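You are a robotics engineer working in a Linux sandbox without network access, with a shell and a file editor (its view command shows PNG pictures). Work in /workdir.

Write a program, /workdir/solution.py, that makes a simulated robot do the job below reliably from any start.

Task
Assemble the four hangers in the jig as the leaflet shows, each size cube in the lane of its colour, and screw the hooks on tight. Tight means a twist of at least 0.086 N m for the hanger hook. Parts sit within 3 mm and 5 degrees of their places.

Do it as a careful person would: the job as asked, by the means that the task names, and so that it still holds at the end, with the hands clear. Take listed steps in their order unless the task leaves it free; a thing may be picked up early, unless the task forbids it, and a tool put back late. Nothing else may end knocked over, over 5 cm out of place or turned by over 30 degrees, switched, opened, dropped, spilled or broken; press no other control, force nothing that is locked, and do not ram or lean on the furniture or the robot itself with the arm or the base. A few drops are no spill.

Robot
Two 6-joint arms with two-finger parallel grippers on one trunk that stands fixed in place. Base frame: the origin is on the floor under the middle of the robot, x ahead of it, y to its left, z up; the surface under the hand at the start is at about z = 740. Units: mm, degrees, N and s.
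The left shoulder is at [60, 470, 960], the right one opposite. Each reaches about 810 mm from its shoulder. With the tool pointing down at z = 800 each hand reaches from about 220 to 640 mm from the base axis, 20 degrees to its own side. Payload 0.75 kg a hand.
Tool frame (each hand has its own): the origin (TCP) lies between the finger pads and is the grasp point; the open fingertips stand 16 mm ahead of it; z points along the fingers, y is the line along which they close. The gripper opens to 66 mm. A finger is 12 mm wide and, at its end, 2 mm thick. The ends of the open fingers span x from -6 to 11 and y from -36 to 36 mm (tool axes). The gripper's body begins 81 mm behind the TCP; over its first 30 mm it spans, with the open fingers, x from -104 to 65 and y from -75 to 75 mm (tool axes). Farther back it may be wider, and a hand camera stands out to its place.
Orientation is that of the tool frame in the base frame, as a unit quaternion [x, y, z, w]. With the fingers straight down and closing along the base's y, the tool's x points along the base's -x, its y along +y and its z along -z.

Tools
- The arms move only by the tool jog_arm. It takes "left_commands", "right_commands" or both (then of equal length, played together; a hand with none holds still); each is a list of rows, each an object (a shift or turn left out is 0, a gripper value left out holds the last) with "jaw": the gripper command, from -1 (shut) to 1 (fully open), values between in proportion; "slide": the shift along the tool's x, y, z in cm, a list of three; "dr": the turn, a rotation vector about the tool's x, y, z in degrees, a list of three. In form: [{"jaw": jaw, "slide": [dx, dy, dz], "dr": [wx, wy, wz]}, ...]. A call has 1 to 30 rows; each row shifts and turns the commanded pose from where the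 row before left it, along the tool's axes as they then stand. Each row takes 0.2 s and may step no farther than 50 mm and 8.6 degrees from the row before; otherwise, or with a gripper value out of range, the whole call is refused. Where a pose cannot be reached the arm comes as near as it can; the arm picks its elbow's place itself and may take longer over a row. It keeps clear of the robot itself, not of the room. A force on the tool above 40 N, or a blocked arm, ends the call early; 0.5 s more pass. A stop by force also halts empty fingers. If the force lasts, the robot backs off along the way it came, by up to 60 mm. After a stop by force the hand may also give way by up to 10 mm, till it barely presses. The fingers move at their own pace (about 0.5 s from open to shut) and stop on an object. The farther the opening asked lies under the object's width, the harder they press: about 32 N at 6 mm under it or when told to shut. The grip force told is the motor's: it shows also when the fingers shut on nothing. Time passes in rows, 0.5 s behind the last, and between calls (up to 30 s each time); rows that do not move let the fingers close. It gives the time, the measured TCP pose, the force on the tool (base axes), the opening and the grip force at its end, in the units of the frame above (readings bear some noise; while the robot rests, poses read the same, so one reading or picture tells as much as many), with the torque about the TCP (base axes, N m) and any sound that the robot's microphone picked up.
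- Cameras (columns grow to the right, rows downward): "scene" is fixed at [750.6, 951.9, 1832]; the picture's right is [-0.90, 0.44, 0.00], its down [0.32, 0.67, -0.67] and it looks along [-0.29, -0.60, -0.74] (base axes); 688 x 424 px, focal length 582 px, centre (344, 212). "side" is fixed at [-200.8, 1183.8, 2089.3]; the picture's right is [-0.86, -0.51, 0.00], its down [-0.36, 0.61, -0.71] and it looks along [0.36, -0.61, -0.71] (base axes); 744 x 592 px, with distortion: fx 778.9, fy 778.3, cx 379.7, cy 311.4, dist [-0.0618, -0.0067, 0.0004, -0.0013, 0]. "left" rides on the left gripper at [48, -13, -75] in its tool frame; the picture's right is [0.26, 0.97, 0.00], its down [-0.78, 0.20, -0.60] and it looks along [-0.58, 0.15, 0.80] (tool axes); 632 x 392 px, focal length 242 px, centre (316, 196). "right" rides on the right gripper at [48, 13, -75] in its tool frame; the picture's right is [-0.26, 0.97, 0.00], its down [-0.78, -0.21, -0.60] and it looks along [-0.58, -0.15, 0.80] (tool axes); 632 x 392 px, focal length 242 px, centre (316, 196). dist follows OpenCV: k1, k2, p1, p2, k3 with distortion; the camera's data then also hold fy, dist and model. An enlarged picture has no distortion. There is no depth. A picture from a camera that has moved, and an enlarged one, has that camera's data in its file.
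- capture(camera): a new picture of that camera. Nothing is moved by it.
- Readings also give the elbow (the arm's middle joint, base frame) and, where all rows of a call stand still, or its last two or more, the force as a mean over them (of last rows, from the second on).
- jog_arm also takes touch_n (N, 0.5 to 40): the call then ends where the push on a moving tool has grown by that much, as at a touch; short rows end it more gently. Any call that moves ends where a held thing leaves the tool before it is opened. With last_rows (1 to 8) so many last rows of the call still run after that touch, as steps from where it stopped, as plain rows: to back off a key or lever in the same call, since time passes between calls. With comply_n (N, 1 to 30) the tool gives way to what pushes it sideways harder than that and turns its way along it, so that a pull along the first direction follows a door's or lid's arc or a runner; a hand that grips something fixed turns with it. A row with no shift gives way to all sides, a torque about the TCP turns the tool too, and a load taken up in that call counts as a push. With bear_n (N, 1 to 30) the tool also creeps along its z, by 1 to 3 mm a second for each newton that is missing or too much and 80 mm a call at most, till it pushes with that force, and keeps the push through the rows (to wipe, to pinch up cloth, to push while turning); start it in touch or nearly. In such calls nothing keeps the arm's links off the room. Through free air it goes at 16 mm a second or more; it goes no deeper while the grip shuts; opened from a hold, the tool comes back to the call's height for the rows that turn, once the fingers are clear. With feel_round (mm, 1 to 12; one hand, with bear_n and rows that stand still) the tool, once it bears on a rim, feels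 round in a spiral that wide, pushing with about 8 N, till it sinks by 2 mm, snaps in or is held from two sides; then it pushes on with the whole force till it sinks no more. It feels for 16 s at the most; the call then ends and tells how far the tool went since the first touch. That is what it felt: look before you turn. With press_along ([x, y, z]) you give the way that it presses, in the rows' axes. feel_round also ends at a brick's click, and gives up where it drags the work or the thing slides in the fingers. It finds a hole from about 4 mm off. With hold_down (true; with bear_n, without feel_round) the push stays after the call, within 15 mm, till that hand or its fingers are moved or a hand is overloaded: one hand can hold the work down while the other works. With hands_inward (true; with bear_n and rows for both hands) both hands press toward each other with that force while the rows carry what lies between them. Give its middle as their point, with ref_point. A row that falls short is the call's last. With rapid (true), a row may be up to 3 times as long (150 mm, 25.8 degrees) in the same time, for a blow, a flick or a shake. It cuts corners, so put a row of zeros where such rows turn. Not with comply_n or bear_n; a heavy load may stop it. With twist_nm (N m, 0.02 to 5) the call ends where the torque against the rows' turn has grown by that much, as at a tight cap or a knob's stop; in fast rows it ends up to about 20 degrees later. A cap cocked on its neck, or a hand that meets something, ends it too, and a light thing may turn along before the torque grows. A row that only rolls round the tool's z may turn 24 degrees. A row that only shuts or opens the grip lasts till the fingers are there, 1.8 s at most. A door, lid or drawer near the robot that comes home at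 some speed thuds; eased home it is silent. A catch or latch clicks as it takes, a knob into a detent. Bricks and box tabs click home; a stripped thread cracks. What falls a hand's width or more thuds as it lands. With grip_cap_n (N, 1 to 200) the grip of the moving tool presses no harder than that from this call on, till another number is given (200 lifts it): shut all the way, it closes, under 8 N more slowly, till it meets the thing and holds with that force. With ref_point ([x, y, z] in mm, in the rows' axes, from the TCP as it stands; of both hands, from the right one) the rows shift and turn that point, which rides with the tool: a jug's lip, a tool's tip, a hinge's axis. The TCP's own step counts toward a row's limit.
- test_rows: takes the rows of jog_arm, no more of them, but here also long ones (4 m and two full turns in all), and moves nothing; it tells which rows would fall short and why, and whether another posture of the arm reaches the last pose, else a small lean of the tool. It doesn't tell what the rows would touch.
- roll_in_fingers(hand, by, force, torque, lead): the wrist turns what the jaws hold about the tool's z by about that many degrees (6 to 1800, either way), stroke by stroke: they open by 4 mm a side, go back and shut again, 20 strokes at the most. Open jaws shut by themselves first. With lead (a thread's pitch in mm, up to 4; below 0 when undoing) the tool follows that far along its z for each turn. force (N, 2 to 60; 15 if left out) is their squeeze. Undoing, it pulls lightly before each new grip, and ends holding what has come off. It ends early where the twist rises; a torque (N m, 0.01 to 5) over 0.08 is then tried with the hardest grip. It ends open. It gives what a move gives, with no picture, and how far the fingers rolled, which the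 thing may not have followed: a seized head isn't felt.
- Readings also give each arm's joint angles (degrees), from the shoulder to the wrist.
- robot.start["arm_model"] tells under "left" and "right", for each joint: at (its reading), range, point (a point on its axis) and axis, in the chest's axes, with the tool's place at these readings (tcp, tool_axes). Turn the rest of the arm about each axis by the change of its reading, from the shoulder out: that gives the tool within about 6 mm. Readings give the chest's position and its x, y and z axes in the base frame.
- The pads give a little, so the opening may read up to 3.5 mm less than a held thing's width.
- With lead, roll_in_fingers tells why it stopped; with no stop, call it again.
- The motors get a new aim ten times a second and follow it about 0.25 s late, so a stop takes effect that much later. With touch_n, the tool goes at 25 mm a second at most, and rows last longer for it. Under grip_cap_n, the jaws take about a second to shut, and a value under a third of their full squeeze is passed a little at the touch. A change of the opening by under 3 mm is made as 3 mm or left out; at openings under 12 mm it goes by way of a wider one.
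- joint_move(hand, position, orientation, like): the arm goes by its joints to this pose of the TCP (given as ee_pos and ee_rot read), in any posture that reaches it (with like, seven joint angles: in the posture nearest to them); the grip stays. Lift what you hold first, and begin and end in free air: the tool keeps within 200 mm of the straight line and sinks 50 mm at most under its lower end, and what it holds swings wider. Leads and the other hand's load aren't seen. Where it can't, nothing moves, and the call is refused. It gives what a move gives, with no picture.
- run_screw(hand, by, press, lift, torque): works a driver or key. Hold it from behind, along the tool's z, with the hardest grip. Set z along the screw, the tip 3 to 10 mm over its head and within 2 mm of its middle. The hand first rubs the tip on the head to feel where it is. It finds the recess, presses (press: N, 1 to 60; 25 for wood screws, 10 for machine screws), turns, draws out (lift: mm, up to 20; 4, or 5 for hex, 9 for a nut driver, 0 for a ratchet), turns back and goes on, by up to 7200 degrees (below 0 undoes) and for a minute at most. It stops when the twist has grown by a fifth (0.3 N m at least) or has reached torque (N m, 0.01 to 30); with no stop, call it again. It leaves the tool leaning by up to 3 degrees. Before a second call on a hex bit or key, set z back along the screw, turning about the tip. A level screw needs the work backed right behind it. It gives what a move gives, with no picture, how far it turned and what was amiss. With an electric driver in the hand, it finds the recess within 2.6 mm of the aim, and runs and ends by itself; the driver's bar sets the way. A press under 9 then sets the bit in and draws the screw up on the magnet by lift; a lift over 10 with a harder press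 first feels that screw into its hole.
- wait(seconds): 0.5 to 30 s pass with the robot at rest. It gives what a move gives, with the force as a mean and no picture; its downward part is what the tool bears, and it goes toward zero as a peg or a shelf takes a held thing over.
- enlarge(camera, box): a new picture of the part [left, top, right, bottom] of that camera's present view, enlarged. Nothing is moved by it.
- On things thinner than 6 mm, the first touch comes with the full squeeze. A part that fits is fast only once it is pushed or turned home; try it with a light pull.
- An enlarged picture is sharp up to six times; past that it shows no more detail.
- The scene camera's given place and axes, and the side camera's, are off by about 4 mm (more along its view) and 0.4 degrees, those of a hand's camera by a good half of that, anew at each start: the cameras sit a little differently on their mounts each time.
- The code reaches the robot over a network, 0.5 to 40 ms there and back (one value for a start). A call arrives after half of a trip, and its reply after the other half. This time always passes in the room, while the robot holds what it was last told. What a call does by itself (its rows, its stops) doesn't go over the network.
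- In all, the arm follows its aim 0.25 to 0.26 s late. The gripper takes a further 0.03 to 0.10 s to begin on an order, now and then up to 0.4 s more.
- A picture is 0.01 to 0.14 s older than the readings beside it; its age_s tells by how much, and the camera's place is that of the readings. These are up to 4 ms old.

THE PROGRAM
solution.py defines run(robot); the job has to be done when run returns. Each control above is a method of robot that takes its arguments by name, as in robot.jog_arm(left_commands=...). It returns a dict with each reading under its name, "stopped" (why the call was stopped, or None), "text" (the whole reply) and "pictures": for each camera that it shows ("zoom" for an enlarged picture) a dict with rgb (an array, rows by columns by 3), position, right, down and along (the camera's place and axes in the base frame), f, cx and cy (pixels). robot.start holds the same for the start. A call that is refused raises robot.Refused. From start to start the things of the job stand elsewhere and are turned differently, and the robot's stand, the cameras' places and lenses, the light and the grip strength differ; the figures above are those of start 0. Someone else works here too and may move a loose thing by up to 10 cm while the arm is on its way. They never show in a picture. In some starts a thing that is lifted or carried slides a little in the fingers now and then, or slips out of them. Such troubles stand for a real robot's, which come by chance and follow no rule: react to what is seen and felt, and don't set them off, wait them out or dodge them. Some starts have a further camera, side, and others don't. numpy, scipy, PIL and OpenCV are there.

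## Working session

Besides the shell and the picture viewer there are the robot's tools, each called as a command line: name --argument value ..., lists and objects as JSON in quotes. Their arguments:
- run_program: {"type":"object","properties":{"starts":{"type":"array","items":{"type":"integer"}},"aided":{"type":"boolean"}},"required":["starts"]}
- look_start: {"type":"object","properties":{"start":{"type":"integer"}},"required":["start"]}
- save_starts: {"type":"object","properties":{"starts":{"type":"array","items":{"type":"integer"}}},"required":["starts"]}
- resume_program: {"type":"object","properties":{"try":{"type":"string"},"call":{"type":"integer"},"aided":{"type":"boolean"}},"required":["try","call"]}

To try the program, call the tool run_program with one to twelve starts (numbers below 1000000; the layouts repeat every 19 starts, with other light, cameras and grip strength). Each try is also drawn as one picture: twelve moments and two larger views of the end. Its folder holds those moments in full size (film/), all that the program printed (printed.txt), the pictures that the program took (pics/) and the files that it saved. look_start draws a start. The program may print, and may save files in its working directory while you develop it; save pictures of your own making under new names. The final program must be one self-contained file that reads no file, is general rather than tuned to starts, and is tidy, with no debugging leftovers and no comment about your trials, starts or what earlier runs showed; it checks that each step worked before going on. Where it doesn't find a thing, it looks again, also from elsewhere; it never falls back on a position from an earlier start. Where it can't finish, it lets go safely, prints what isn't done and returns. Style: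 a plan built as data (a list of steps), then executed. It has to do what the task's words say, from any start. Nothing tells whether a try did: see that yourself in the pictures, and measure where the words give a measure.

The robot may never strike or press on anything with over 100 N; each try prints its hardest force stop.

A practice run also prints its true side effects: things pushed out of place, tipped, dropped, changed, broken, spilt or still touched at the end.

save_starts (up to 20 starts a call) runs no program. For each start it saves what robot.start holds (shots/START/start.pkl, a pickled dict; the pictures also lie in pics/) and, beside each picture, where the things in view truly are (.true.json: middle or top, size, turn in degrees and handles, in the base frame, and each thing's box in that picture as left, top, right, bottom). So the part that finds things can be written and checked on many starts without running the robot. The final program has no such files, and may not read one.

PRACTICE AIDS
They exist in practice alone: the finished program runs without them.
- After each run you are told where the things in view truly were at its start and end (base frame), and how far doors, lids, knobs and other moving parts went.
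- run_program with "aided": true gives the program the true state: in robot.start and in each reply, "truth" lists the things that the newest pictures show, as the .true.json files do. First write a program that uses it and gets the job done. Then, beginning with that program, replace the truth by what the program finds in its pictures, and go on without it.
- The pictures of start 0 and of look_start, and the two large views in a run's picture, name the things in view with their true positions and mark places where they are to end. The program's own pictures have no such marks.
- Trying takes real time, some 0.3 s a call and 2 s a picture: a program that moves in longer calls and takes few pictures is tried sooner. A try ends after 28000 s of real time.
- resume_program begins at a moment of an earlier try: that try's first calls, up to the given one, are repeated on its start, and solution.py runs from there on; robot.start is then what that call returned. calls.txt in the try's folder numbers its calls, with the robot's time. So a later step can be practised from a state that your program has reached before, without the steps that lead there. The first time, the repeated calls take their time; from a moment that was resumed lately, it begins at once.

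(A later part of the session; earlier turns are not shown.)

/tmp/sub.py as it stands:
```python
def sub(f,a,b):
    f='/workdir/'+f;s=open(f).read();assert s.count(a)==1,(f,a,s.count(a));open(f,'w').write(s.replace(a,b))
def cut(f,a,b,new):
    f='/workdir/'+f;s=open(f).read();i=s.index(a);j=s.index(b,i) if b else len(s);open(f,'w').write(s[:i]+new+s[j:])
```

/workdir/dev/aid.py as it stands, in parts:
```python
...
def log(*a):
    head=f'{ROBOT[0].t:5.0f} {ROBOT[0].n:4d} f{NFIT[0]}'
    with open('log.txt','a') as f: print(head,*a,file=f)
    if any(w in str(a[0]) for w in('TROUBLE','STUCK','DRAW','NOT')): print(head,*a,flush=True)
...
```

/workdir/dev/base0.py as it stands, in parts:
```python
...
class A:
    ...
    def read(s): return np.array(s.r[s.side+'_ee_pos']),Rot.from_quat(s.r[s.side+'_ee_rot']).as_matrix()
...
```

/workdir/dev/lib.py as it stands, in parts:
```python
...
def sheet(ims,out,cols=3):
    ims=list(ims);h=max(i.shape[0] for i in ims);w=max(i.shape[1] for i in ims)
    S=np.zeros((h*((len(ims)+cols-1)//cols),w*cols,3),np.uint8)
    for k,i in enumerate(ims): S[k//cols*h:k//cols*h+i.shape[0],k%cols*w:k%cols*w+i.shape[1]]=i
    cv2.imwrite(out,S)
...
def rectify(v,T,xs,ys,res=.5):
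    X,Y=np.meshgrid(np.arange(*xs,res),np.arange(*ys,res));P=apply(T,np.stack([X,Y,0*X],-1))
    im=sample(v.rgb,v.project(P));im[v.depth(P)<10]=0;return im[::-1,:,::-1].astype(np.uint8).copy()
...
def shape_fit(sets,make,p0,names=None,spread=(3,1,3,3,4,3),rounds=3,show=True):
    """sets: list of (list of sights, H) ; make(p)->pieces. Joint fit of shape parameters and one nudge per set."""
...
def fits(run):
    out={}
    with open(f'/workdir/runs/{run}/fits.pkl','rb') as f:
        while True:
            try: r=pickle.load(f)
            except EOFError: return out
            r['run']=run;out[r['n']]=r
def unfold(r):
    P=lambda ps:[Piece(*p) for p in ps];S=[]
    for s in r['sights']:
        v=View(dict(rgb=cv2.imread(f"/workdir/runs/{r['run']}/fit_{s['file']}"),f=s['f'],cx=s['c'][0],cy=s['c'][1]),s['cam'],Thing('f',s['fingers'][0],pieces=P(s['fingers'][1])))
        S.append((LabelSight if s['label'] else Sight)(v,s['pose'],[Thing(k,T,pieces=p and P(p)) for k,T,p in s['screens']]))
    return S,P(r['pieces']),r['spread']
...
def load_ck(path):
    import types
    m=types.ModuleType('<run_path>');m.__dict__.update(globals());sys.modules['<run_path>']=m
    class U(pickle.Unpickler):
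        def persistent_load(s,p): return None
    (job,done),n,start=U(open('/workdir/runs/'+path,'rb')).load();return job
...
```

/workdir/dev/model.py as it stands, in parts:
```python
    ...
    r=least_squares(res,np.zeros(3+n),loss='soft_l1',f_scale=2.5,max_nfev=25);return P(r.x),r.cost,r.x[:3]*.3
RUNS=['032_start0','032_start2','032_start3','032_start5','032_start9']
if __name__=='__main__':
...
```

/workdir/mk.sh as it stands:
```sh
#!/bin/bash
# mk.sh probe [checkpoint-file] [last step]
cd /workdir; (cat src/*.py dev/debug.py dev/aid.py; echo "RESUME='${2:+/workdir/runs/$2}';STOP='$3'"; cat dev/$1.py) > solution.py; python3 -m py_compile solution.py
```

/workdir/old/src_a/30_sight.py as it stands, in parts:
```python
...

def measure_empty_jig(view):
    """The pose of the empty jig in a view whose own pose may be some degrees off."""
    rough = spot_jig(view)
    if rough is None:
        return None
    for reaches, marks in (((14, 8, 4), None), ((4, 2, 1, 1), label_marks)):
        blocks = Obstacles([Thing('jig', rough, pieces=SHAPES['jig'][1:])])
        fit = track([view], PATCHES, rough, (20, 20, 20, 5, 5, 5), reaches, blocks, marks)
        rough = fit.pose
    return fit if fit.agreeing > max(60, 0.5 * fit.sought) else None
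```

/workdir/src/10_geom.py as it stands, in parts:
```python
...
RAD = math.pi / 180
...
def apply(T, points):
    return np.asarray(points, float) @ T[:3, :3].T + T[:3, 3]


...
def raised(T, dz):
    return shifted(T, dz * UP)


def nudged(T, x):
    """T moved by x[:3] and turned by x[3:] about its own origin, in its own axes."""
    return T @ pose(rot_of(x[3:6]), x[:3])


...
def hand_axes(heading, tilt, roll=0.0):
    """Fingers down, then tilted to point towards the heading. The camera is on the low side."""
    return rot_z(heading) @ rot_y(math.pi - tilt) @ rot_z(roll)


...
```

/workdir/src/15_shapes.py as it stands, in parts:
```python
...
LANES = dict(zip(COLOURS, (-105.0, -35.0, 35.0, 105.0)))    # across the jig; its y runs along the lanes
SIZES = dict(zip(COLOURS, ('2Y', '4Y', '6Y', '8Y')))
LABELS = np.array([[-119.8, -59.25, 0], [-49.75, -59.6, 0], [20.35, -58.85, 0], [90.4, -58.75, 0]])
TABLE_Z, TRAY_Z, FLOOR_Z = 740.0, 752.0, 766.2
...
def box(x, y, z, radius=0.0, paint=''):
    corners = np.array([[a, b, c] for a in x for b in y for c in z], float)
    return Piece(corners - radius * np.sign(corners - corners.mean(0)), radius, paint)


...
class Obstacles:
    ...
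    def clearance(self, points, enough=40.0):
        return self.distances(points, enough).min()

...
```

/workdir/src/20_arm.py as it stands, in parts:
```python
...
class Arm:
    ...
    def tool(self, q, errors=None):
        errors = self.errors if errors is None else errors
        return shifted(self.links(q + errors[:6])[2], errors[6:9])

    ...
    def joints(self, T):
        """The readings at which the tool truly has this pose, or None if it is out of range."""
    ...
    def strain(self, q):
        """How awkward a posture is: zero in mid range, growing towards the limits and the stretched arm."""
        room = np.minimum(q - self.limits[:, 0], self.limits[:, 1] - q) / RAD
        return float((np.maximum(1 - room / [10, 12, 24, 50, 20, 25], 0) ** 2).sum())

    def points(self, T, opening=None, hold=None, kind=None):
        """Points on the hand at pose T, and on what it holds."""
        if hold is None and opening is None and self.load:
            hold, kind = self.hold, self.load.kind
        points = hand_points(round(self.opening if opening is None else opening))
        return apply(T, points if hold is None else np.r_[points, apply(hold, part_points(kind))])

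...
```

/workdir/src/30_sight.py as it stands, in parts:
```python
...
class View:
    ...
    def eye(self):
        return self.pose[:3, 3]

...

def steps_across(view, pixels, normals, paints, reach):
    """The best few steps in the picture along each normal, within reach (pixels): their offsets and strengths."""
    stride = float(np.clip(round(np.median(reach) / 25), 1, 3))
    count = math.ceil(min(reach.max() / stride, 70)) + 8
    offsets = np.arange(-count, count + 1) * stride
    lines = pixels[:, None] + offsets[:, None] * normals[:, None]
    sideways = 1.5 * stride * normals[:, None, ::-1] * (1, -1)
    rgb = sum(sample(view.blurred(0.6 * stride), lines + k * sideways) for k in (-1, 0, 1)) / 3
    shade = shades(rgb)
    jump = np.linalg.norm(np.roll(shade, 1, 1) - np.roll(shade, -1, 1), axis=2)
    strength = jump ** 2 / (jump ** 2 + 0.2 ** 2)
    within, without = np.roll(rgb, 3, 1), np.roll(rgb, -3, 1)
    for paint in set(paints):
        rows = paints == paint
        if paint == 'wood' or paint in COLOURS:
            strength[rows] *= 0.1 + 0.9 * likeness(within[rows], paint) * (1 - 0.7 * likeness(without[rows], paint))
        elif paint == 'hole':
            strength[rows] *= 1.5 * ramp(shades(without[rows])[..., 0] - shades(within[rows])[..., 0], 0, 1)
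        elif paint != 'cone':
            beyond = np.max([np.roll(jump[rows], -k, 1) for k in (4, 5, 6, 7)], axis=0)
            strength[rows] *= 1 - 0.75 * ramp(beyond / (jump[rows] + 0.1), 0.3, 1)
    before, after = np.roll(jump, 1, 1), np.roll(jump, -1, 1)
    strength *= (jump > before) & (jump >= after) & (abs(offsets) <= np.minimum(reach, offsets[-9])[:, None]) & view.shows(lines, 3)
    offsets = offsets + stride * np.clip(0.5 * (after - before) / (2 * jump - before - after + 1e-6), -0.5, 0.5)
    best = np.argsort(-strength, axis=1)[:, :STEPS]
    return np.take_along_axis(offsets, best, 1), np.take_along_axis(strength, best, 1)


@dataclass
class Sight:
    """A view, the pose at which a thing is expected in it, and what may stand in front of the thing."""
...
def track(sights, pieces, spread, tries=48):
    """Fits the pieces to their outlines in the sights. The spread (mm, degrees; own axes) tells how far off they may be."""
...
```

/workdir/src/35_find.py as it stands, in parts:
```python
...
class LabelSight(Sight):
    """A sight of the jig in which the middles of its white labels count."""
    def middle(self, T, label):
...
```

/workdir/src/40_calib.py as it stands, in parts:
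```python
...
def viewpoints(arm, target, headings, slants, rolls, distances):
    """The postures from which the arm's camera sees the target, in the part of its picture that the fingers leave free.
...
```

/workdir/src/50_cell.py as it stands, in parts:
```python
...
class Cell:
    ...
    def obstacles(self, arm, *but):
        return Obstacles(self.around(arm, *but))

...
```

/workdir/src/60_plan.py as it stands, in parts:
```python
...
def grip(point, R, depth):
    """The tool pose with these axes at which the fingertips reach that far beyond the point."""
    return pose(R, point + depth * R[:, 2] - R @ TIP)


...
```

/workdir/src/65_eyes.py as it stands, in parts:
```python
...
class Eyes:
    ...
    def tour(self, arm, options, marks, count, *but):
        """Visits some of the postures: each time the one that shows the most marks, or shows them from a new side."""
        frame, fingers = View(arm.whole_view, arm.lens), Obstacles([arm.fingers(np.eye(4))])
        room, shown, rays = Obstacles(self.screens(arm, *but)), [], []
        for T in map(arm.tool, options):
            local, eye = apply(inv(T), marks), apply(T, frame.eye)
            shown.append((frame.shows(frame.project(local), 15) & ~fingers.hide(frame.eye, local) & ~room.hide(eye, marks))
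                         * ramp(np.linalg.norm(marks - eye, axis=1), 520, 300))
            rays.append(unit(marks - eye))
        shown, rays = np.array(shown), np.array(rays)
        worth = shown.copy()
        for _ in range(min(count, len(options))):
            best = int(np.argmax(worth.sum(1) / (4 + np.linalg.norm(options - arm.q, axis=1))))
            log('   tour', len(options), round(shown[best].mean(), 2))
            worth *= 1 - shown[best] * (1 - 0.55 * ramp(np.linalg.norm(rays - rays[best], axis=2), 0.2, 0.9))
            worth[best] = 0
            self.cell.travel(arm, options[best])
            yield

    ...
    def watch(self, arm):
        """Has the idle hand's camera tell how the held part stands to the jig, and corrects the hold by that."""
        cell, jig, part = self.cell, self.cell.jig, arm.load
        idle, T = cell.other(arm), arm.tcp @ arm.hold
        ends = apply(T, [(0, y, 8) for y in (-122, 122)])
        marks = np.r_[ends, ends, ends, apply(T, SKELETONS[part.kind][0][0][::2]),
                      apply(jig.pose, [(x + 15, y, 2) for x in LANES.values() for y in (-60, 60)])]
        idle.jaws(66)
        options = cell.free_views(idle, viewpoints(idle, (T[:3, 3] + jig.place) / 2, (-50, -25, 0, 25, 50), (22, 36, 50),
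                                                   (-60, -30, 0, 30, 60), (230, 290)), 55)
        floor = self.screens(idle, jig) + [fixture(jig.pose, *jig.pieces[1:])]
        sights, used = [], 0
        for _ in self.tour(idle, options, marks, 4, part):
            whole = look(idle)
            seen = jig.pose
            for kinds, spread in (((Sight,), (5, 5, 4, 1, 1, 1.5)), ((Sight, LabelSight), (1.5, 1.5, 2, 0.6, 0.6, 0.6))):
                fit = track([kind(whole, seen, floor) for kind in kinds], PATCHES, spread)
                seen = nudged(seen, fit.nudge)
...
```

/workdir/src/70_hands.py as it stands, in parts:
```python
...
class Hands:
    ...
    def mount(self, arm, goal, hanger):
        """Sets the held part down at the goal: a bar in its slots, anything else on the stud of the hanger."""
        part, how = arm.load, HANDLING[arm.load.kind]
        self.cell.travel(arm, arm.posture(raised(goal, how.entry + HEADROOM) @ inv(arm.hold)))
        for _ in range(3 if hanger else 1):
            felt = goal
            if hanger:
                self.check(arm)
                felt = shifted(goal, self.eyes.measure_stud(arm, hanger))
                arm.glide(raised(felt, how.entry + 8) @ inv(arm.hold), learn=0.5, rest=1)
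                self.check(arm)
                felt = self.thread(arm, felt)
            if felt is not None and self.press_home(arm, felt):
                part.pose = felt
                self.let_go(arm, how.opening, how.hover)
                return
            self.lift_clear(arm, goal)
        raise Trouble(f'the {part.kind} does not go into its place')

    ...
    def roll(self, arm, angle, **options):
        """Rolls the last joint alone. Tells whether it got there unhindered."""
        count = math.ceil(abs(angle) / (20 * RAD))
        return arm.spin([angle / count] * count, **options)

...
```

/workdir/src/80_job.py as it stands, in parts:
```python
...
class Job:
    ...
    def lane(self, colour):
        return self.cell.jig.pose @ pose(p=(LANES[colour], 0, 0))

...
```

View /tmp/s.png

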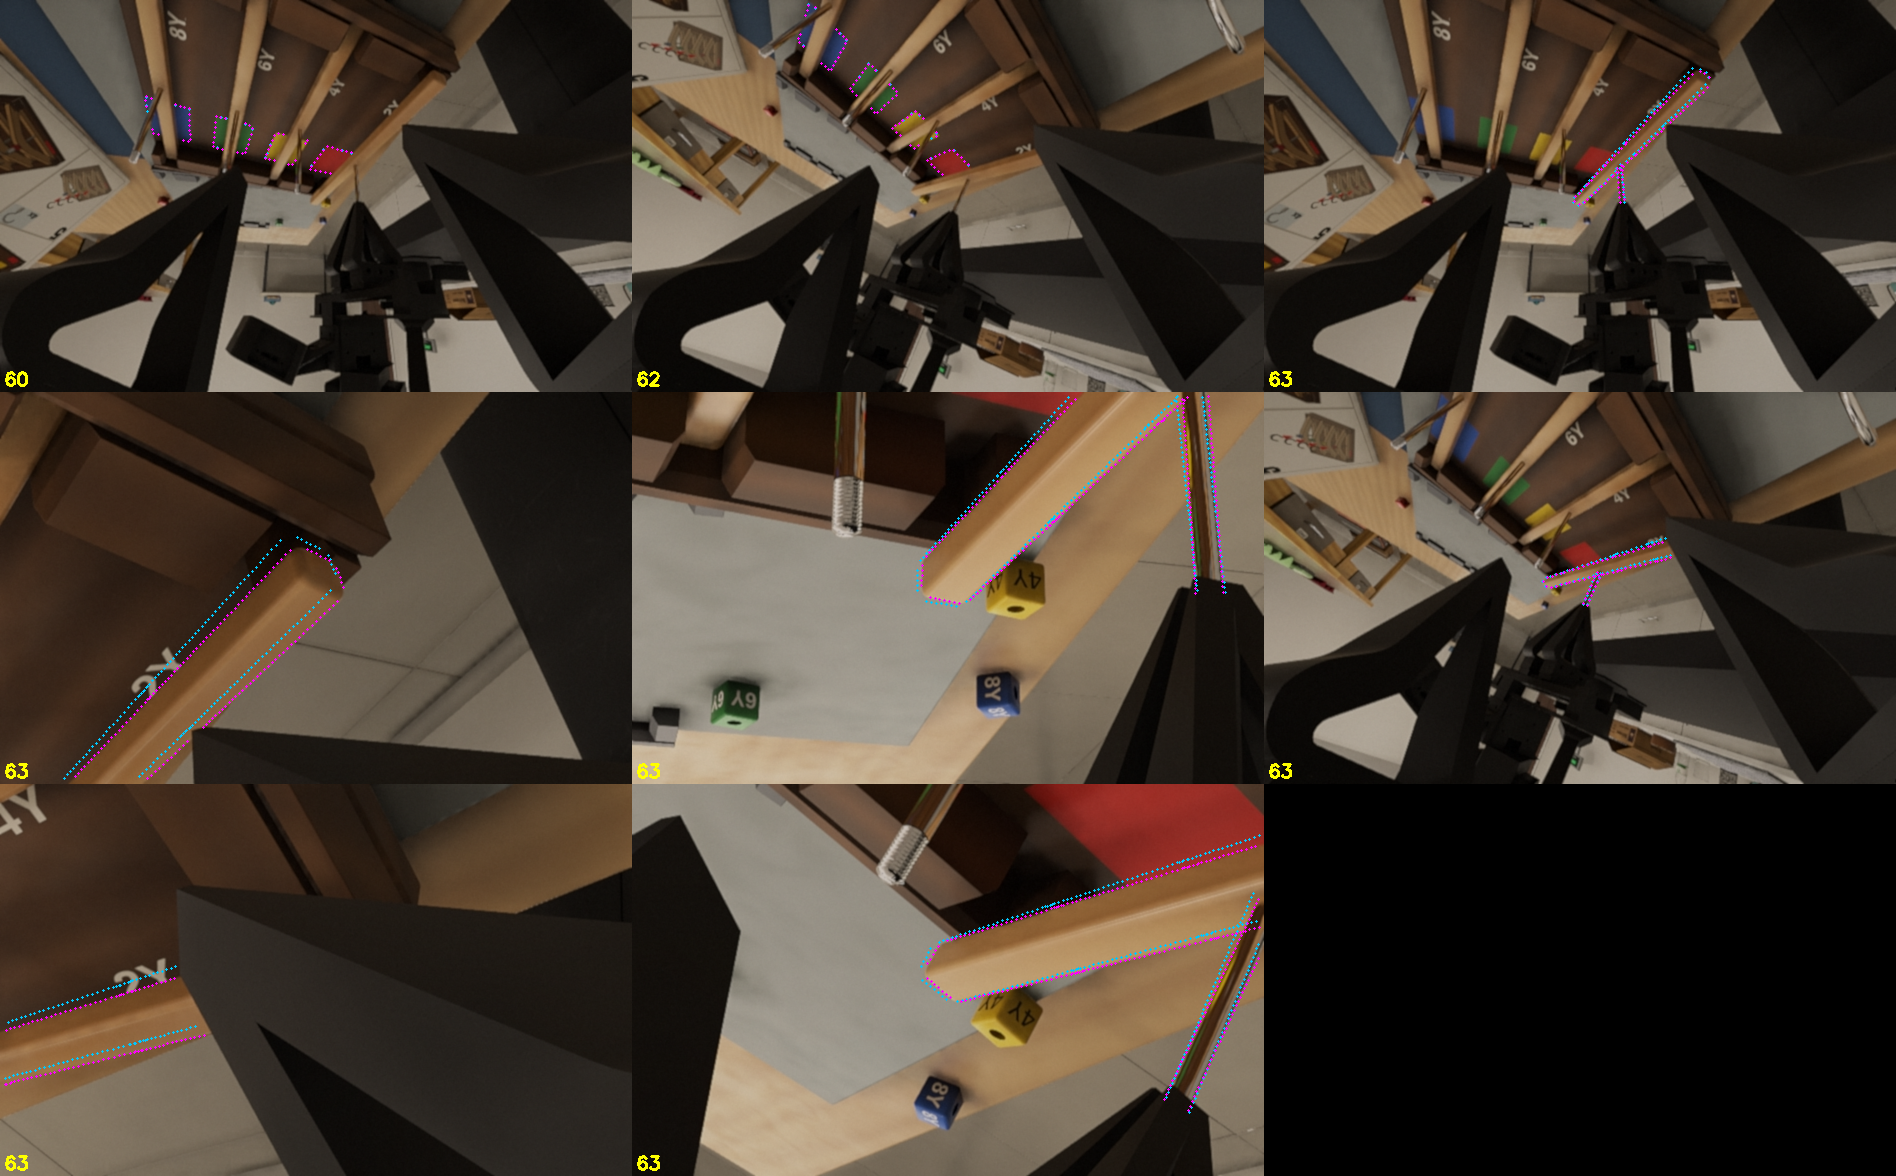

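```bash
cd /workdir; python3 - <<'EOF'
exec(open('/workdir/dev/lib.py').read())
F=fits('033_start6')
ims=[]
for n in (11,13,27,29,43,45,59,106):
    S,pcs,sp=unfold(F[n]);s=S[0]
    f=track([s],pcs,(4,4,3,.1,.1,1));T=nudged(s.pose,f.nudge)
    f2=track([s],pcs,(4,4,3,2,2,1))
    L=LabelSight(s.view,T,s.screens)
    print(n,s.view.eye,f.nudge[:3],f.nudge[3:]/RAD,round(f.score,3),'free',f2.nudge[:3],f2.nudge[3:]/RAD,round(f2.score,3),[None if (m:=L.middle(T,l)) is None else (m-l)[:2].round(1).tolist() for l in LABELS])
    im=rectify(s.view,T,(-140,140),(-140,140),.6)
    for l in LABELS: cv2.circle(im,(int((l[0]+140)/.6),im.shape[0]-1-int((l[1]+140)/.6)),2,(255,0,255),-1)
    ims.append(im)
sheet(ims,'/tmp/s.png',4)
job=load_ck('033_start6/ck_bar_yellow.pkl');C=job.cell
A=C.left;T=job.lane('red');T=raised(T,41)
A.q=A.joints(T@grip((0,0,72),hand_axes(90*RAD,0),8)) if A.joints(T@grip((0,0,72),hand_axes(90*RAD,0),8)) is not None else A.joints(T@grip((0,0,72),hand_axes(-90*RAD,0),8))
R=C.right;room=C.obstacles(R)
for d in (230,290,350):
  for s in (22,36,50,62):
    row=[]
    for h in (-75,-50,-25,0,25,50,75):
        qs=list(viewpoints(R,(T[:3,3]+C.jig.place)/2,(h,),(s,),(-60,-30,0,30,60),(d,)))
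        row.append(f"{len(qs)}/{min([R.strain(q) for q in qs],default=9):.1f}/{max([room.clearance(R.points(R.tool(q)),80) for q in qs],default=0):3.0f}")
    print(d,s,*row)
EOF
```

```text
11 [ 384.34 -144.23  967.94] [ 0.57 -0.26 -0.44] [0.07 0.05 0.02] -0.624 free [ 1.78  0.42 -2.52] [1.62 0.68 0.77] -0.386 [None, None, [-0.3, 1.2], [-0.3, 1.4]]
13 [ 562.48 -208.47  968.14] [ 0.5   1.78 -1.42] [ 0.03 -0.02 -0.52] -0.822 free [ 0.48  0.51 -3.15] [ 2.2  -0.67 -0.57] -0.643 [None, [-0.8, -0.6], [-0.6, -0.2], None]
27 [ 440.19 -192.42  968.09] [ 0.49 -1.33 -0.15] [ 0.04  0.01 -0.1 ] -0.676 free [ 0.44 -0.52 -2.18] [ 1.83 -0.   -0.13] -0.545 [None, [-0.6, 1.8], [-1.0, 2.0], None]
29 [ 536.94 -201.91  968.56] [ 0.26  0.58 -1.36] [ 0.03 -0.02  0.2 ] -0.605 free [-0.25  0.86 -3.02] [ 2.05 -0.29 -0.2 ] -0.445 [None, None, None, None]
43 [ 331.85 -145.79  967.65] [-1.13 -0.52 -0.11] [0.03 0.02 0.1 ] -0.632 free [-0.69 -0.31 -1.55] [1.27 0.42 0.45] -0.554 [[0.6, 1.6], [-0.0, 1.7], None, None]
45 [ 331.51 -144.3   965.78] [ 0.33 -1.35  1.39] [0.02 0.01 0.06] -0.727 free [ 0.48 -0.74 -0.09] [ 1.31 -0.06  0.14] -0.64 [None, [-0.4, 2.0], None, None]
59 [ 489.55 -186.84  968.84] [ 1.11  0.62 -0.79] [ 0.03 -0.01  0.05] -0.579 free [ 0.81  1.36 -2.57] [ 1.59 -0.23 -0.22] -0.419 [None, None, None, None]
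106 [ 490.73 -186.7   969.79] [ 1.14 -0.57 -0.82] [ 0.02  0.   -0.17] -0.671 free [ 0.94  0.   -2.58] [ 1.92 -0.33 -0.43] -0.475 [None, None, None, None]
230 22 2/0.0/-32 2/0.0/-26 2/0.0/-22 2/0.0/-18 2/0.0/-25 2/0.0/-26 2/0.1/-13
230 36 2/0.0/-23 3/0.0/-17 5/0.0/-12 5/0.0/-10 5/0.0/  7 3/0.0/  3 2/0.0/ 14
230 50 2/0.0/-16 5/0.0/ -9 4/0.0/  5 5/0.0/ 15 4/0.0/ 35 5/0.0/ 59 1/0.0/ 35
230 62 2/0.0/  7 4/0.0/ 11 4/0.0/ 30 4/0.0/ 32 4/0.0/ 47 5/0.0/ 53 2/0.0/ 43
290 22 1/0.0/-40 2/0.0/-38 2/0.0/-36 3/0.0/-19 2/0.0/-39 2/0.0/-20 1/0.1/ -2
290 36 2/0.0/-27 3/0.0/-17 5/0.0/ -4 5/0.0/  6 5/0.0/ 25 3/0.0/ 39 2/0.2/ 43
290 50 2/0.0/  1 5/0.0/  9 4/0.0/ 24 5/0.0/ 46 4/0.0/ 68 5/0.0/ 80 1/0.0/ 80
290 62 2/0.1/ 35 4/0.0/ 40 5/0.0/ 65 4/0.0/ 72 5/0.0/ 69 5/0.0/ 80 1/0.1/ 71
350 22 1/0.1/-43 2/0.0/-38 2/0.0/-24 2/0.0/ -8 2/0.0/-16 2/0.0/ -6 1/0.3/ 13
350 36 1/0.0/-27 3/0.0/  3 5/0.0/ 19 5/0.0/ 33 5/0.0/ 63 3/0.0/ 70 1/0.8/ 79
350 50 2/0.1/ 20 5/0.0/ 39 5/0.0/ 72 5/0.0/ 80 5/0.0/ 80 5/0.0/ 80 1/0.8/ 80
350 62 1/0.3/ 51 5/0.0/ 71 5/0.0/ 80 4/0.0/ 80 5/0.0/ 80 5/0.0/ 80 1/1.2/ 80
```

View /tmp/s.png

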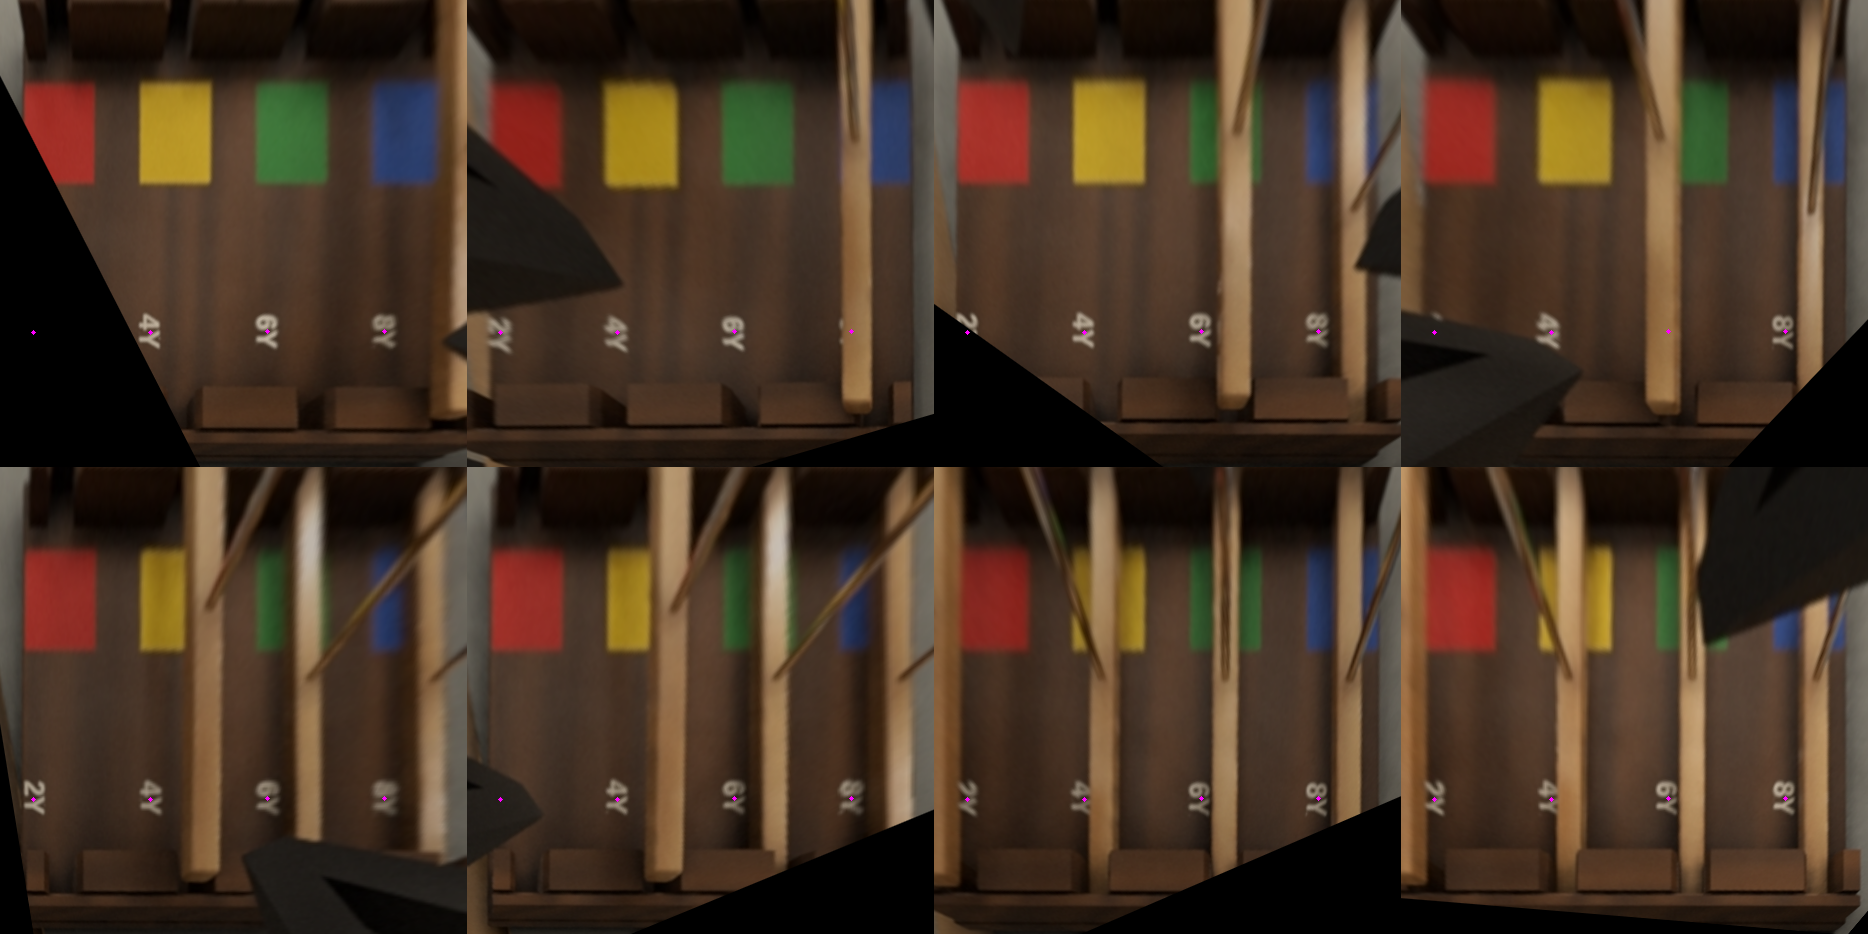

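```bash
cd /workdir; cat > /tmp/t1.py <<'EOF'
exec(open('/workdir/dev/lib.py').read())
import inspect
src=open('/workdir/src/30_sight.py').read()
body=src[src.index('def steps_across'):src.index('@dataclass\nclass Sight')]
F=fits('033_start6')
for gamma in (None,1,2.2):
    b=body
    if gamma: b=b.replace("    before, after = np.roll(jump, 1, 1)",f"    lin=255*(rgb/255)**{gamma};jump = np.linalg.norm(np.roll(lin, 1, 1) - np.roll(lin, -1, 1), axis=2)\n    before, after = np.roll(jump, 1, 1)")
    exec(b);print('gamma',gamma)
    for n in (11,13,27,29,43,45,59,106):
        S,pcs,sp=unfold(F[n]);s=S[0]
        f=track([s],pcs,(4,4,3,.1,.1,1));T=nudged(s.pose,f.nudge)
        f2=track([s],pcs,(4,4,3,2,2,1))
        L=LabelSight(s.view,T,s.screens)
        print(n,f.nudge[:3],round(f.score,3),'free',f2.nudge[:3],f2.nudge[3:]/RAD,round(f2.score,3),[None if (m:=L.middle(T,l)) is None else (m-l)[:2].round(1).tolist() for l in LABELS])
EOF
python3 /tmp/t1.py
```

```text
gamma None
11 [ 0.57 -0.26 -0.44] -0.624 free [ 1.78  0.42 -2.52] [1.62 0.68 0.77] -0.386 [None, None, [-0.3, 1.2], [-0.3, 1.4]]
13 [ 0.5   1.78 -1.42] -0.822 free [ 0.48  0.51 -3.15] [ 2.2  -0.67 -0.57] -0.643 [None, [-0.8, -0.6], [-0.6, -0.2], None]
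27 [ 0.49 -1.33 -0.15] -0.676 free [ 0.44 -0.52 -2.18] [ 1.83 -0.   -0.13] -0.545 [None, [-0.6, 1.8], [-1.0, 2.0], None]
29 [ 0.26  0.58 -1.36] -0.605 free [-0.25  0.86 -3.02] [ 2.05 -0.29 -0.2 ] -0.445 [None, None, None, None]
43 [-1.13 -0.52 -0.11] -0.632 free [-0.69 -0.31 -1.55] [1.27 0.42 0.45] -0.554 [[0.6, 1.6], [-0.0, 1.7], None, None]
45 [ 0.33 -1.35  1.39] -0.727 free [ 0.48 -0.74 -0.09] [ 1.31 -0.06  0.14] -0.64 [None, [-0.4, 2.0], None, None]
59 [ 1.11  0.62 -0.79] -0.579 free [ 0.81  1.36 -2.57] [ 1.59 -0.23 -0.22] -0.419 [None, None, None, None]
106 [ 1.14 -0.57 -0.82] -0.671 free [ 0.94  0.   -2.58] [ 1.92 -0.33 -0.43] -0.475 [None, None, None, None]
gamma 1
11 [ 0.66  0.62 -1.22] -0.145 free [ 1.02  1.   -2.03] [0.48 0.26 0.27] -0.124 [None, None, [-0.0, 0.8], [0.2, 1.0]]
13 [ 0.54  0.49 -1.11] -0.293 free [ 0.12  0.03 -1.28] [ 0.56 -0.48 -0.53] -0.22 [None, [-1.0, 0.8], [-0.9, 0.7], None]
27 [ 0.33 -0.68 -0.42] -0.26 free [ 0.26 -0.56 -0.92] [ 0.45 -0.02 -0.17] -0.244 [None, [-0.5, 1.3], [-0.8, 1.6], None]
29 [-0.28  0.46 -0.99] -0.08 free [-0.66  0.19 -1.1 ] [ 0.37 -0.32 -0.38] -0.084 [None, None, None, None]
43 [-0.53  0.27 -1.06] -0.271 free [-0.3   0.1  -1.21] [0.19 0.34 0.17] -0.28 [[0.2, 1.0], [-0.0, 1.3], None, None]
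45 [ 1.24 -0.19  0.5 ] -0.445 free [1.23 0.03 0.08] [ 0.3  -0.06  0.11] -0.449 [None, [-1.1, 1.5], None, None]
59 [ 0.94  0.23 -0.4 ] -0.295 free [ 0.52  0.32 -0.72] [ 0.29 -0.33 -0.36] -0.215 [None, None, None, None]
106 [ 0.88 -0.25 -0.88] -0.292 free [ 0.54 -0.5  -0.99] [ 0.44 -0.4  -0.51] -0.253 [None, None, None, None]
gamma 2.2
11 [ 0.77  1.06 -1.67] -0.139 free [ 0.51  0.56 -0.53] [-0.76 -0.12 -0.14] -0.104 [None, None, [0.0, 0.5], [0.3, 0.7]]
13 [ 0.12  1.06 -1.74] -0.188 free [ 0.12  0.86 -0.9 ] [-0.7  -0.05 -0.03] -0.17 [None, [-1.2, 0.8], [-0.9, 0.6], None]
27 [ 0.26 -0.06 -0.98] -0.205 free [-0.11 -0.33 -0.12] [-0.68 -0.29 -0.48] -0.179 [None, [-0.4, 1.0], [-0.5, 1.4], None]
29 [-0.48  0.69 -1.23] -0.064 free [-0.5   0.33 -0.08] [-1.02 -0.02 -0.07] -0.024 [None, None, None, None]
43 [-0.34  0.87 -1.59] -0.323 free [-0.41  0.27 -0.47] [-0.9   0.1  -0.16] -0.284 [[0.1, 0.8], [-0.0, 1.1], None, None]
45 [ 1.56  0.81 -0.45] -0.424 free [1.18 0.45 0.51] [-0.98 -0.2  -0.24] -0.369 [None, [-1.0, 1.1], None, None]
59 [ 0.82  0.4  -0.67] -0.349 free [ 0.46 -0.02  0.64] [-1.19 -0.23 -0.31] -0.251 [None, None, None, None]
106 [ 0.79  0.21 -1.17] -0.322 free [ 0.52 -0.09 -0.09] [-0.98 -0.18 -0.29] -0.213 [None, None, None, None]
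```

```bash
cd /workdir; cat > /tmp/t2.py <<'EOF'
exec(open('/workdir/dev/lib.py').read())
import collections
src=open('/workdir/src/30_sight.py').read()
body=src[src.index('def steps_across'):src.index('@dataclass\nclass Sight')]
jobs=[]
for run in ('032_start0','032_start2','032_start3','032_start5','032_start9'):
    F=fits(run);seen=collections.Counter()
    for n,r in F.items():
        k=(r['who'],len(r['pieces']))
        if r['share']>.4 and r['who'] in('measure','measure_stud','measure_empty_jig','trial'):
            seen[k]+=1
            if seen[k]%(9 if k[0]=='trial' else 3)==1: jobs.append((k,r))
out=collections.defaultdict(list)
for k,r in jobs:
    S,pcs,sp=unfold(r);row=[]
    for gamma in (None,1,1.4,1.8):
        b=body
        if gamma: b=b.replace("    before, after = np.roll(jump, 1, 1)",f"    lin=255*(rgb/255)**{gamma};jump = np.linalg.norm(np.roll(lin, 1, 1) - np.roll(lin, -1, 1), axis=2)\n    before, after = np.roll(jump, 1, 1)")
        exec(b);f=track(S,pcs,sp)
        if not gamma: x0=f.nudge
        row+=[f.score,f.share,np.linalg.norm((f.nudge-x0)[:3])]
    out[k].append(row)
for k,v in out.items(): print(k,len(v),np.mean(v,0).reshape(4,3).T.round(2).tolist())
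EOF
time python3 /tmp/t2.py
```

```text
('measure_empty_jig', 4) 55 [[-0.34, 0.01, 0.04, 0.06], [0.8, 0.88, 0.89, 0.89], [0.0, 2.01, 2.24, 2.45]]
('measure', 7) 21 [[-0.53, -0.48, -0.49, -0.51], [0.73, 0.75, 0.75, 0.74], [0.0, 0.6, 0.8, 0.91]]
('trial', 7) 40 [[-0.65, -0.58, -0.54, -0.54], [0.7, 0.71, 0.73, 0.73], [0.0, 2.57, 2.68, 3.11]]
('measure', 15) 17 [[-0.41, -0.38, -0.4, -0.42], [0.78, 0.79, 0.79, 0.78], [0.0, 0.43, 0.49, 0.77]]
('trial', 15) 20 [[-0.68, -0.66, -0.65, -0.65], [0.7, 0.7, 0.7, 0.71], [0.0, 0.31, 0.26, 0.35]]
('measure_stud', 2) 17 [[-0.44, -0.51, -0.42, -0.44], [0.78, 0.74, 0.77, 0.77], [0.0, 0.74, 0.28, 0.29]]
('measure', 1) 22 [[-0.55, -0.47, -0.45, -0.45], [0.74, 0.76, 0.77, 0.77], [0.0, 0.61, 0.75, 1.01]]
('trial', 3) 19 [[-0.72, -0.72, -0.73, -0.71], [0.67, 0.66, 0.66, 0.66], [0.0, 1.72, 1.8, 1.97]]
('measure', 11) 20 [[-0.62, -0.61, -0.61, -0.62], [0.7, 0.7, 0.7, 0.7], [0.0, 0.46, 0.55, 0.73]]
('trial', 11) 22 [[-0.71, -0.71, -0.68, -0.69], [0.66, 0.66, 0.67, 0.67], [0.0, 1.5, 2.21, 2.02]]
real	1m28.823s
user	2m30.315s
sys	0m0.416s
```

```bash
cd /workdir; python3 - <<'EOF'
exec(open('/tmp/sub.py').read())
sub('src/30_sight.py',"    before, after = np.roll(jump, 1, 1)","""    light = (rgb / 255) ** 1.4 * 255        # the scale on which a blurred edge is steepest at its true place
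    jump = np.linalg.norm(np.roll(light, 1, 1) - np.roll(light, -1, 1), axis=2)
    before, after = np.roll(jump, 1, 1)""")
EOF
cat > /tmp/t3.py <<'EOF'
exec(open('/workdir/dev/lib.py').read())
sets=[];res=[]
for run in ('032_start0','032_start2','032_start3','032_start5','032_start9','032_start6'):
    F=fits(run);rs=[]
    for n,r in F.items():
        if r['who']=='measure_empty_jig' and len(r['sights'])==2 and r['share']>.6:
            S,pcs,sp=unfold(r);s=S[0];s.pose=nudged(s.pose,r['nudge'])
            f=track([s],pcs,(6,6,8,4,4,3));T=nudged(s.pose,f.nudge);L=LabelSight(s.view,T)
            rs.append([np.full(2,np.nan) if (m:=L.middle(T,l)) is None else (m-l)[:2] for l in LABELS])
            if n%4==0: sets.append(([Sight(s.view,T,s.screens)],np.eye(4)))
    print(run,len(rs),np.nanmedian(rs,0).round(2).tolist());res+=rs
print(np.nanmedian(res,0),np.nanstd(res,0))
make=lambda p:[box((x-p[0],x+p[0]),(30,p[1]),(0,),0,c) for c,x in LANES.items()]
shape_fit(sets[:24],make,(21,90),spread=(6,6,8,4,4,3),rounds=2)
EOF
python3 /tmp/t3.py 2>&1 | head -20
```

```text
032_start0 16 [[0.03, 0.35], [0.06, 0.48], [0.14, 0.63], [0.29, 0.49]]
032_start2 16 [[-0.32, 0.33], [-0.07, 0.5], [0.06, 0.31], [0.06, 0.34]]
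032_start3 16 [[0.05, 0.22], [0.03, 0.57], [0.03, 0.59], [0.16, 0.61]]
032_start5 16 [[0.25, 0.47], [0.07, 0.52], [-0.02, 0.39], [0.16, 0.33]]
032_start9 16 [[-0.18, 0.57], [-0.21, 0.84], [-0.04, 1.04], [0.21, 0.94]]
032_start6 17 [[0.17, 0.89], [0.06, 0.83], [0.07, 0.98], [0.6, 0.93]]
[[-0.07  0.47]
 [ 0.02  0.64]
 [ 0.05  0.6 ]
 [ 0.2   0.59]] [[0.51 0.63]
 [0.38 0.94]
 [0.22 0.48]
 [0.32 0.49]]
0 [21.15 90.18] +- [0.03 0.13] rms 0.14
1 [21.17 90.21] +- [0.03 0.13] rms 0.14
    [ 0.01 -0.01  0.04] [-0.11  0.01  0.  ] 0.88
    [-0.01  0.04  0.03] [-0.16 -0.04 -0.02] 0.88
    [-0.02 -0.04  0.19] [-0.38 -0.07 -0.02] 0.89
    [-0.05  0.    0.04] [-0.11 -0.02 -0.03] 0.88
    [-0.04 -0.22 -0.3 ] [ 0.16  0.07 -0.05] 0.88
```

```bash
cd /workdir; python3 - <<'EOF'
exec(open('/tmp/sub.py').read())
sub('src/15_shapes.py',"[[-119.8, -59.25, 0], [-49.75, -59.6, 0], [20.35, -58.85, 0], [90.4, -58.75, 0]]","[[-119.85, -58.75, 0], [-49.75, -59.0, 0], [20.4, -58.25, 0], [90.5, -58.15, 0]]")
sub('src/65_eyes.py',"""(-50, -25, 0, 25, 50), (22, 36, 50),
                                                   (-60, -30, 0, 30, 60), (230, 290)), 55)""","""range(-75, 76, 15), (30, 42, 54),
                                                   (-50, -20, 20, 50), (230, 280, 330)), 45)""")
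sub('src/65_eyes.py',"((5, 5, 4, 1, 1, 1.5)), ((Sight, LabelSight), (1.5, 1.5, 2, 0.6, 0.6, 0.6))"[1:],"(5, 5, 4, 0.2, 0.2, 1)), ((Sight, LabelSight), (1.5, 1.5, 1.5, 0.2, 0.2, 0.5))")
sub('src/65_eyes.py',"log('   tour', len(options), round(shown[best].mean(), 2))","log('   tour', len(options), round(shown[best].mean(), 2), apply(arm.tool(options[best]), frame.eye))")
EOF
./mk.sh full "" yoke
```

```text
(no output)
```

run_program --starts '[6,9]' --aided true

```text
start 6: the program ran to its end; ended at 792 s after 621 calls; force stops 0; side effects: hg bar0 is still touched; picture: runs/034_start6/film.png
truly, at the start (base frame, mm): hanger jig middle [515.0, 30.0, 771.0], turned -90.0 degrees; hanger bar middle [485.0, 333.0, 799.0], turned -90.0 degrees; hanger yoke middle [485.0, -273.0, 781.0], turned -90.0 degrees; red size cube middle [699.0, 358.0, 748.0], turned -51.0 degrees; hanger bar middle [540.0, 333.0, 799.0], turned -90.0 degrees; hanger yoke middle [540.0, -273.0, 781.0], turned -90.0 degrees; yellow size cube middle [361.0, 262.0, 760.0], turned 76.0 degrees; hanger bar middle [595.0, 333.0, 799.0], turned -90.0 degrees; hanger yoke middle [595.0, -273.0, 781.0], turned -90.0 degrees; green size cube middle [444.0, 405.0, 760.0], turned -109.0 degrees; hanger bar middle [650.0, 333.0, 799.0], turned -90.0 degrees; hanger yoke middle [650.0, -273.0, 781.0], turned -90.0 degrees; blue size cube middle [330.0, 400.0, 748.0], turned 116.0 degrees; hanger hook middle [405.0, -175.0, 789.0], turned 0.0 degrees; hanger hook middle [405.0, -243.0, 789.0], turned 0.0 degrees; hanger hook middle [405.0, -311.0, 789.0], turned 0.0 degrees
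truly, at the end (base frame, mm): hanger jig middle [482.0, 40.0, 771.0], turned -104.0 degrees; hanger bar middle [388.0, 50.0, 843.0], turned -100.0 degrees; hanger yoke middle [485.0, -273.0, 781.0], turned -90.0 degrees; red size cube middle [699.0, 358.0, 748.0], turned -51.0 degrees; hanger bar middle [448.0, 48.0, 813.0], turned -104.0 degrees; hanger yoke middle [540.0, -273.0, 781.0], turned -90.0 degrees; yellow size cube middle [361.0, 262.0, 760.0], turned 76.0 degrees; hanger bar middle [516.0, 31.0, 813.0], turned -104.0 degrees; hanger yoke middle [595.0, -273.0, 781.0], turned -90.0 degrees; green size cube middle [444.0, 405.0, 760.0], turned -109.0 degrees; hanger bar middle [584.0, 14.0, 813.0], turned -104.0 degrees; hanger yoke middle [650.0, -273.0, 781.0], turned -90.0 degrees; blue size cube middle [330.0, 400.0, 748.0], turned 116.0 degrees; hanger hook middle [405.0, -175.0, 789.0], turned 0.0 degrees; hanger hook middle [405.0, -243.0, 789.0], turned 0.0 degrees; hanger hook middle [405.0, -311.0, 789.0], turned 0.0 degrees
  192  117 f75    STUCK bar [ 2.4  -0.42  5.04]
  212  136 f85    STUCK bar [ 4.46 -1.92 13.28]
  221  148 f95 TROUBLE bar_blue the bar is not to be seen over the jig
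  390  281 f152    STUCK bar [ 6.08 -5.11 10.88]
  412  301 f162    STUCK bar [ 8.53  0.25 21.77]
  416  309 f169 TROUBLE bar_yellow no clear way for the right arm
  482  362 f194    STUCK bar [5.59 2.56 7.48]
  503  380 f204    STUCK bar [ 3.92 -3.34 14.06]
  507  388 f211 TROUBLE bar_yellow no clear way for the right arm
  554  427 f233 TROUBLE bar_yellow no clear way for the right arm
  614  482 f258    NOT THERE
  645  505 f270 TROUBLE bar_red no clear way for the right arm
  693  543 f290 TROUBLE bar_red no clear way for the right arm
  742  582 f310 TROUBLE bar_red no clear way for the right arm
  792  620 f330 TROUBLE bar_red no clear way for the right arm
FAILED bar_red

start 9: the program ran to its end; ended at 310 s after 227 calls; force stops 0; side effects: none; picture: runs/034_start9/film.png
truly, at the start (base frame, mm): hanger jig middle [416.0, -103.0, 771.0], turned 97.0 degrees; hanger bar middle [385.0, 183.0, 799.0], turned -90.0 degrees; hanger yoke middle [385.0, -423.0, 781.0], turned -90.0 degrees; red size cube middle [283.0, 182.0, 760.0], turned 127.0 degrees; hanger bar middle [440.0, 183.0, 799.0], turned -90.0 degrees; hanger yoke middle [440.0, -423.0, 781.0], turned -90.0 degrees; yellow size cube middle [265.0, 245.0, 760.0], turned 110.0 degrees; hanger bar middle [495.0, 183.0, 799.0], turned -90.0 degrees; hanger yoke middle [495.0, -423.0, 781.0], turned -90.0 degrees; green size cube middle [310.0, 246.0, 760.0], turned 64.0 degrees; hanger bar middle [550.0, 183.0, 799.0], turned -90.0 degrees; hanger yoke middle [550.0, -423.0, 781.0], turned -90.0 degrees; blue size cube middle [342.0, 310.0, 760.0], turned 0.0 degrees; hanger hook middle [305.0, -325.0, 789.0], turned 0.0 degrees; hanger hook middle [305.0, -393.0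, 789.0], turned 0.0 degrees; hanger hook middle [305.0, -461.0, 789.0], turned 0.0 degrees
truly, at the end (base frame, mm): hanger jig middle [416.0, -103.0, 771.0], turned 97.0 degrees; hanger bar middle [381.0, -108.0, 813.0], turned -83.0 degrees; hanger yoke middle [385.0, -423.0, 781.0], turned -90.0 degrees; red size cube middle [283.0, 182.0, 760.0], turned 127.0 degrees; hanger bar middle [451.0, -100.0, 813.0], turned -84.0 degrees; hanger yoke middle [440.0, -423.0, 781.0], turned -90.0 degrees; yellow size cube middle [265.0, 245.0, 760.0], turned 110.0 degrees; hanger bar middle [311.0, -116.0, 813.0], turned -83.0 degrees; hanger yoke middle [495.0, -423.0, 781.0], turned -90.0 degrees; green size cube middle [310.0, 246.0, 760.0], turned 64.0 degrees; hanger bar middle [521.0, -92.0, 813.0], turned -83.0 degrees; hanger yoke middle [550.0, -423.0, 781.0], turned -90.0 degrees; blue size cube middle [342.0, 310.0, 760.0], turned 0.0 degrees; hanger hook middle [305.0, -325.0, 789.0], turned 0.0 degrees; hanger hook middle [305.0, -393.0, 789.0], turned 0.0 degrees; hanger hook middle [305.0, -461.0, 789.0], turned 0.0 degrees
```

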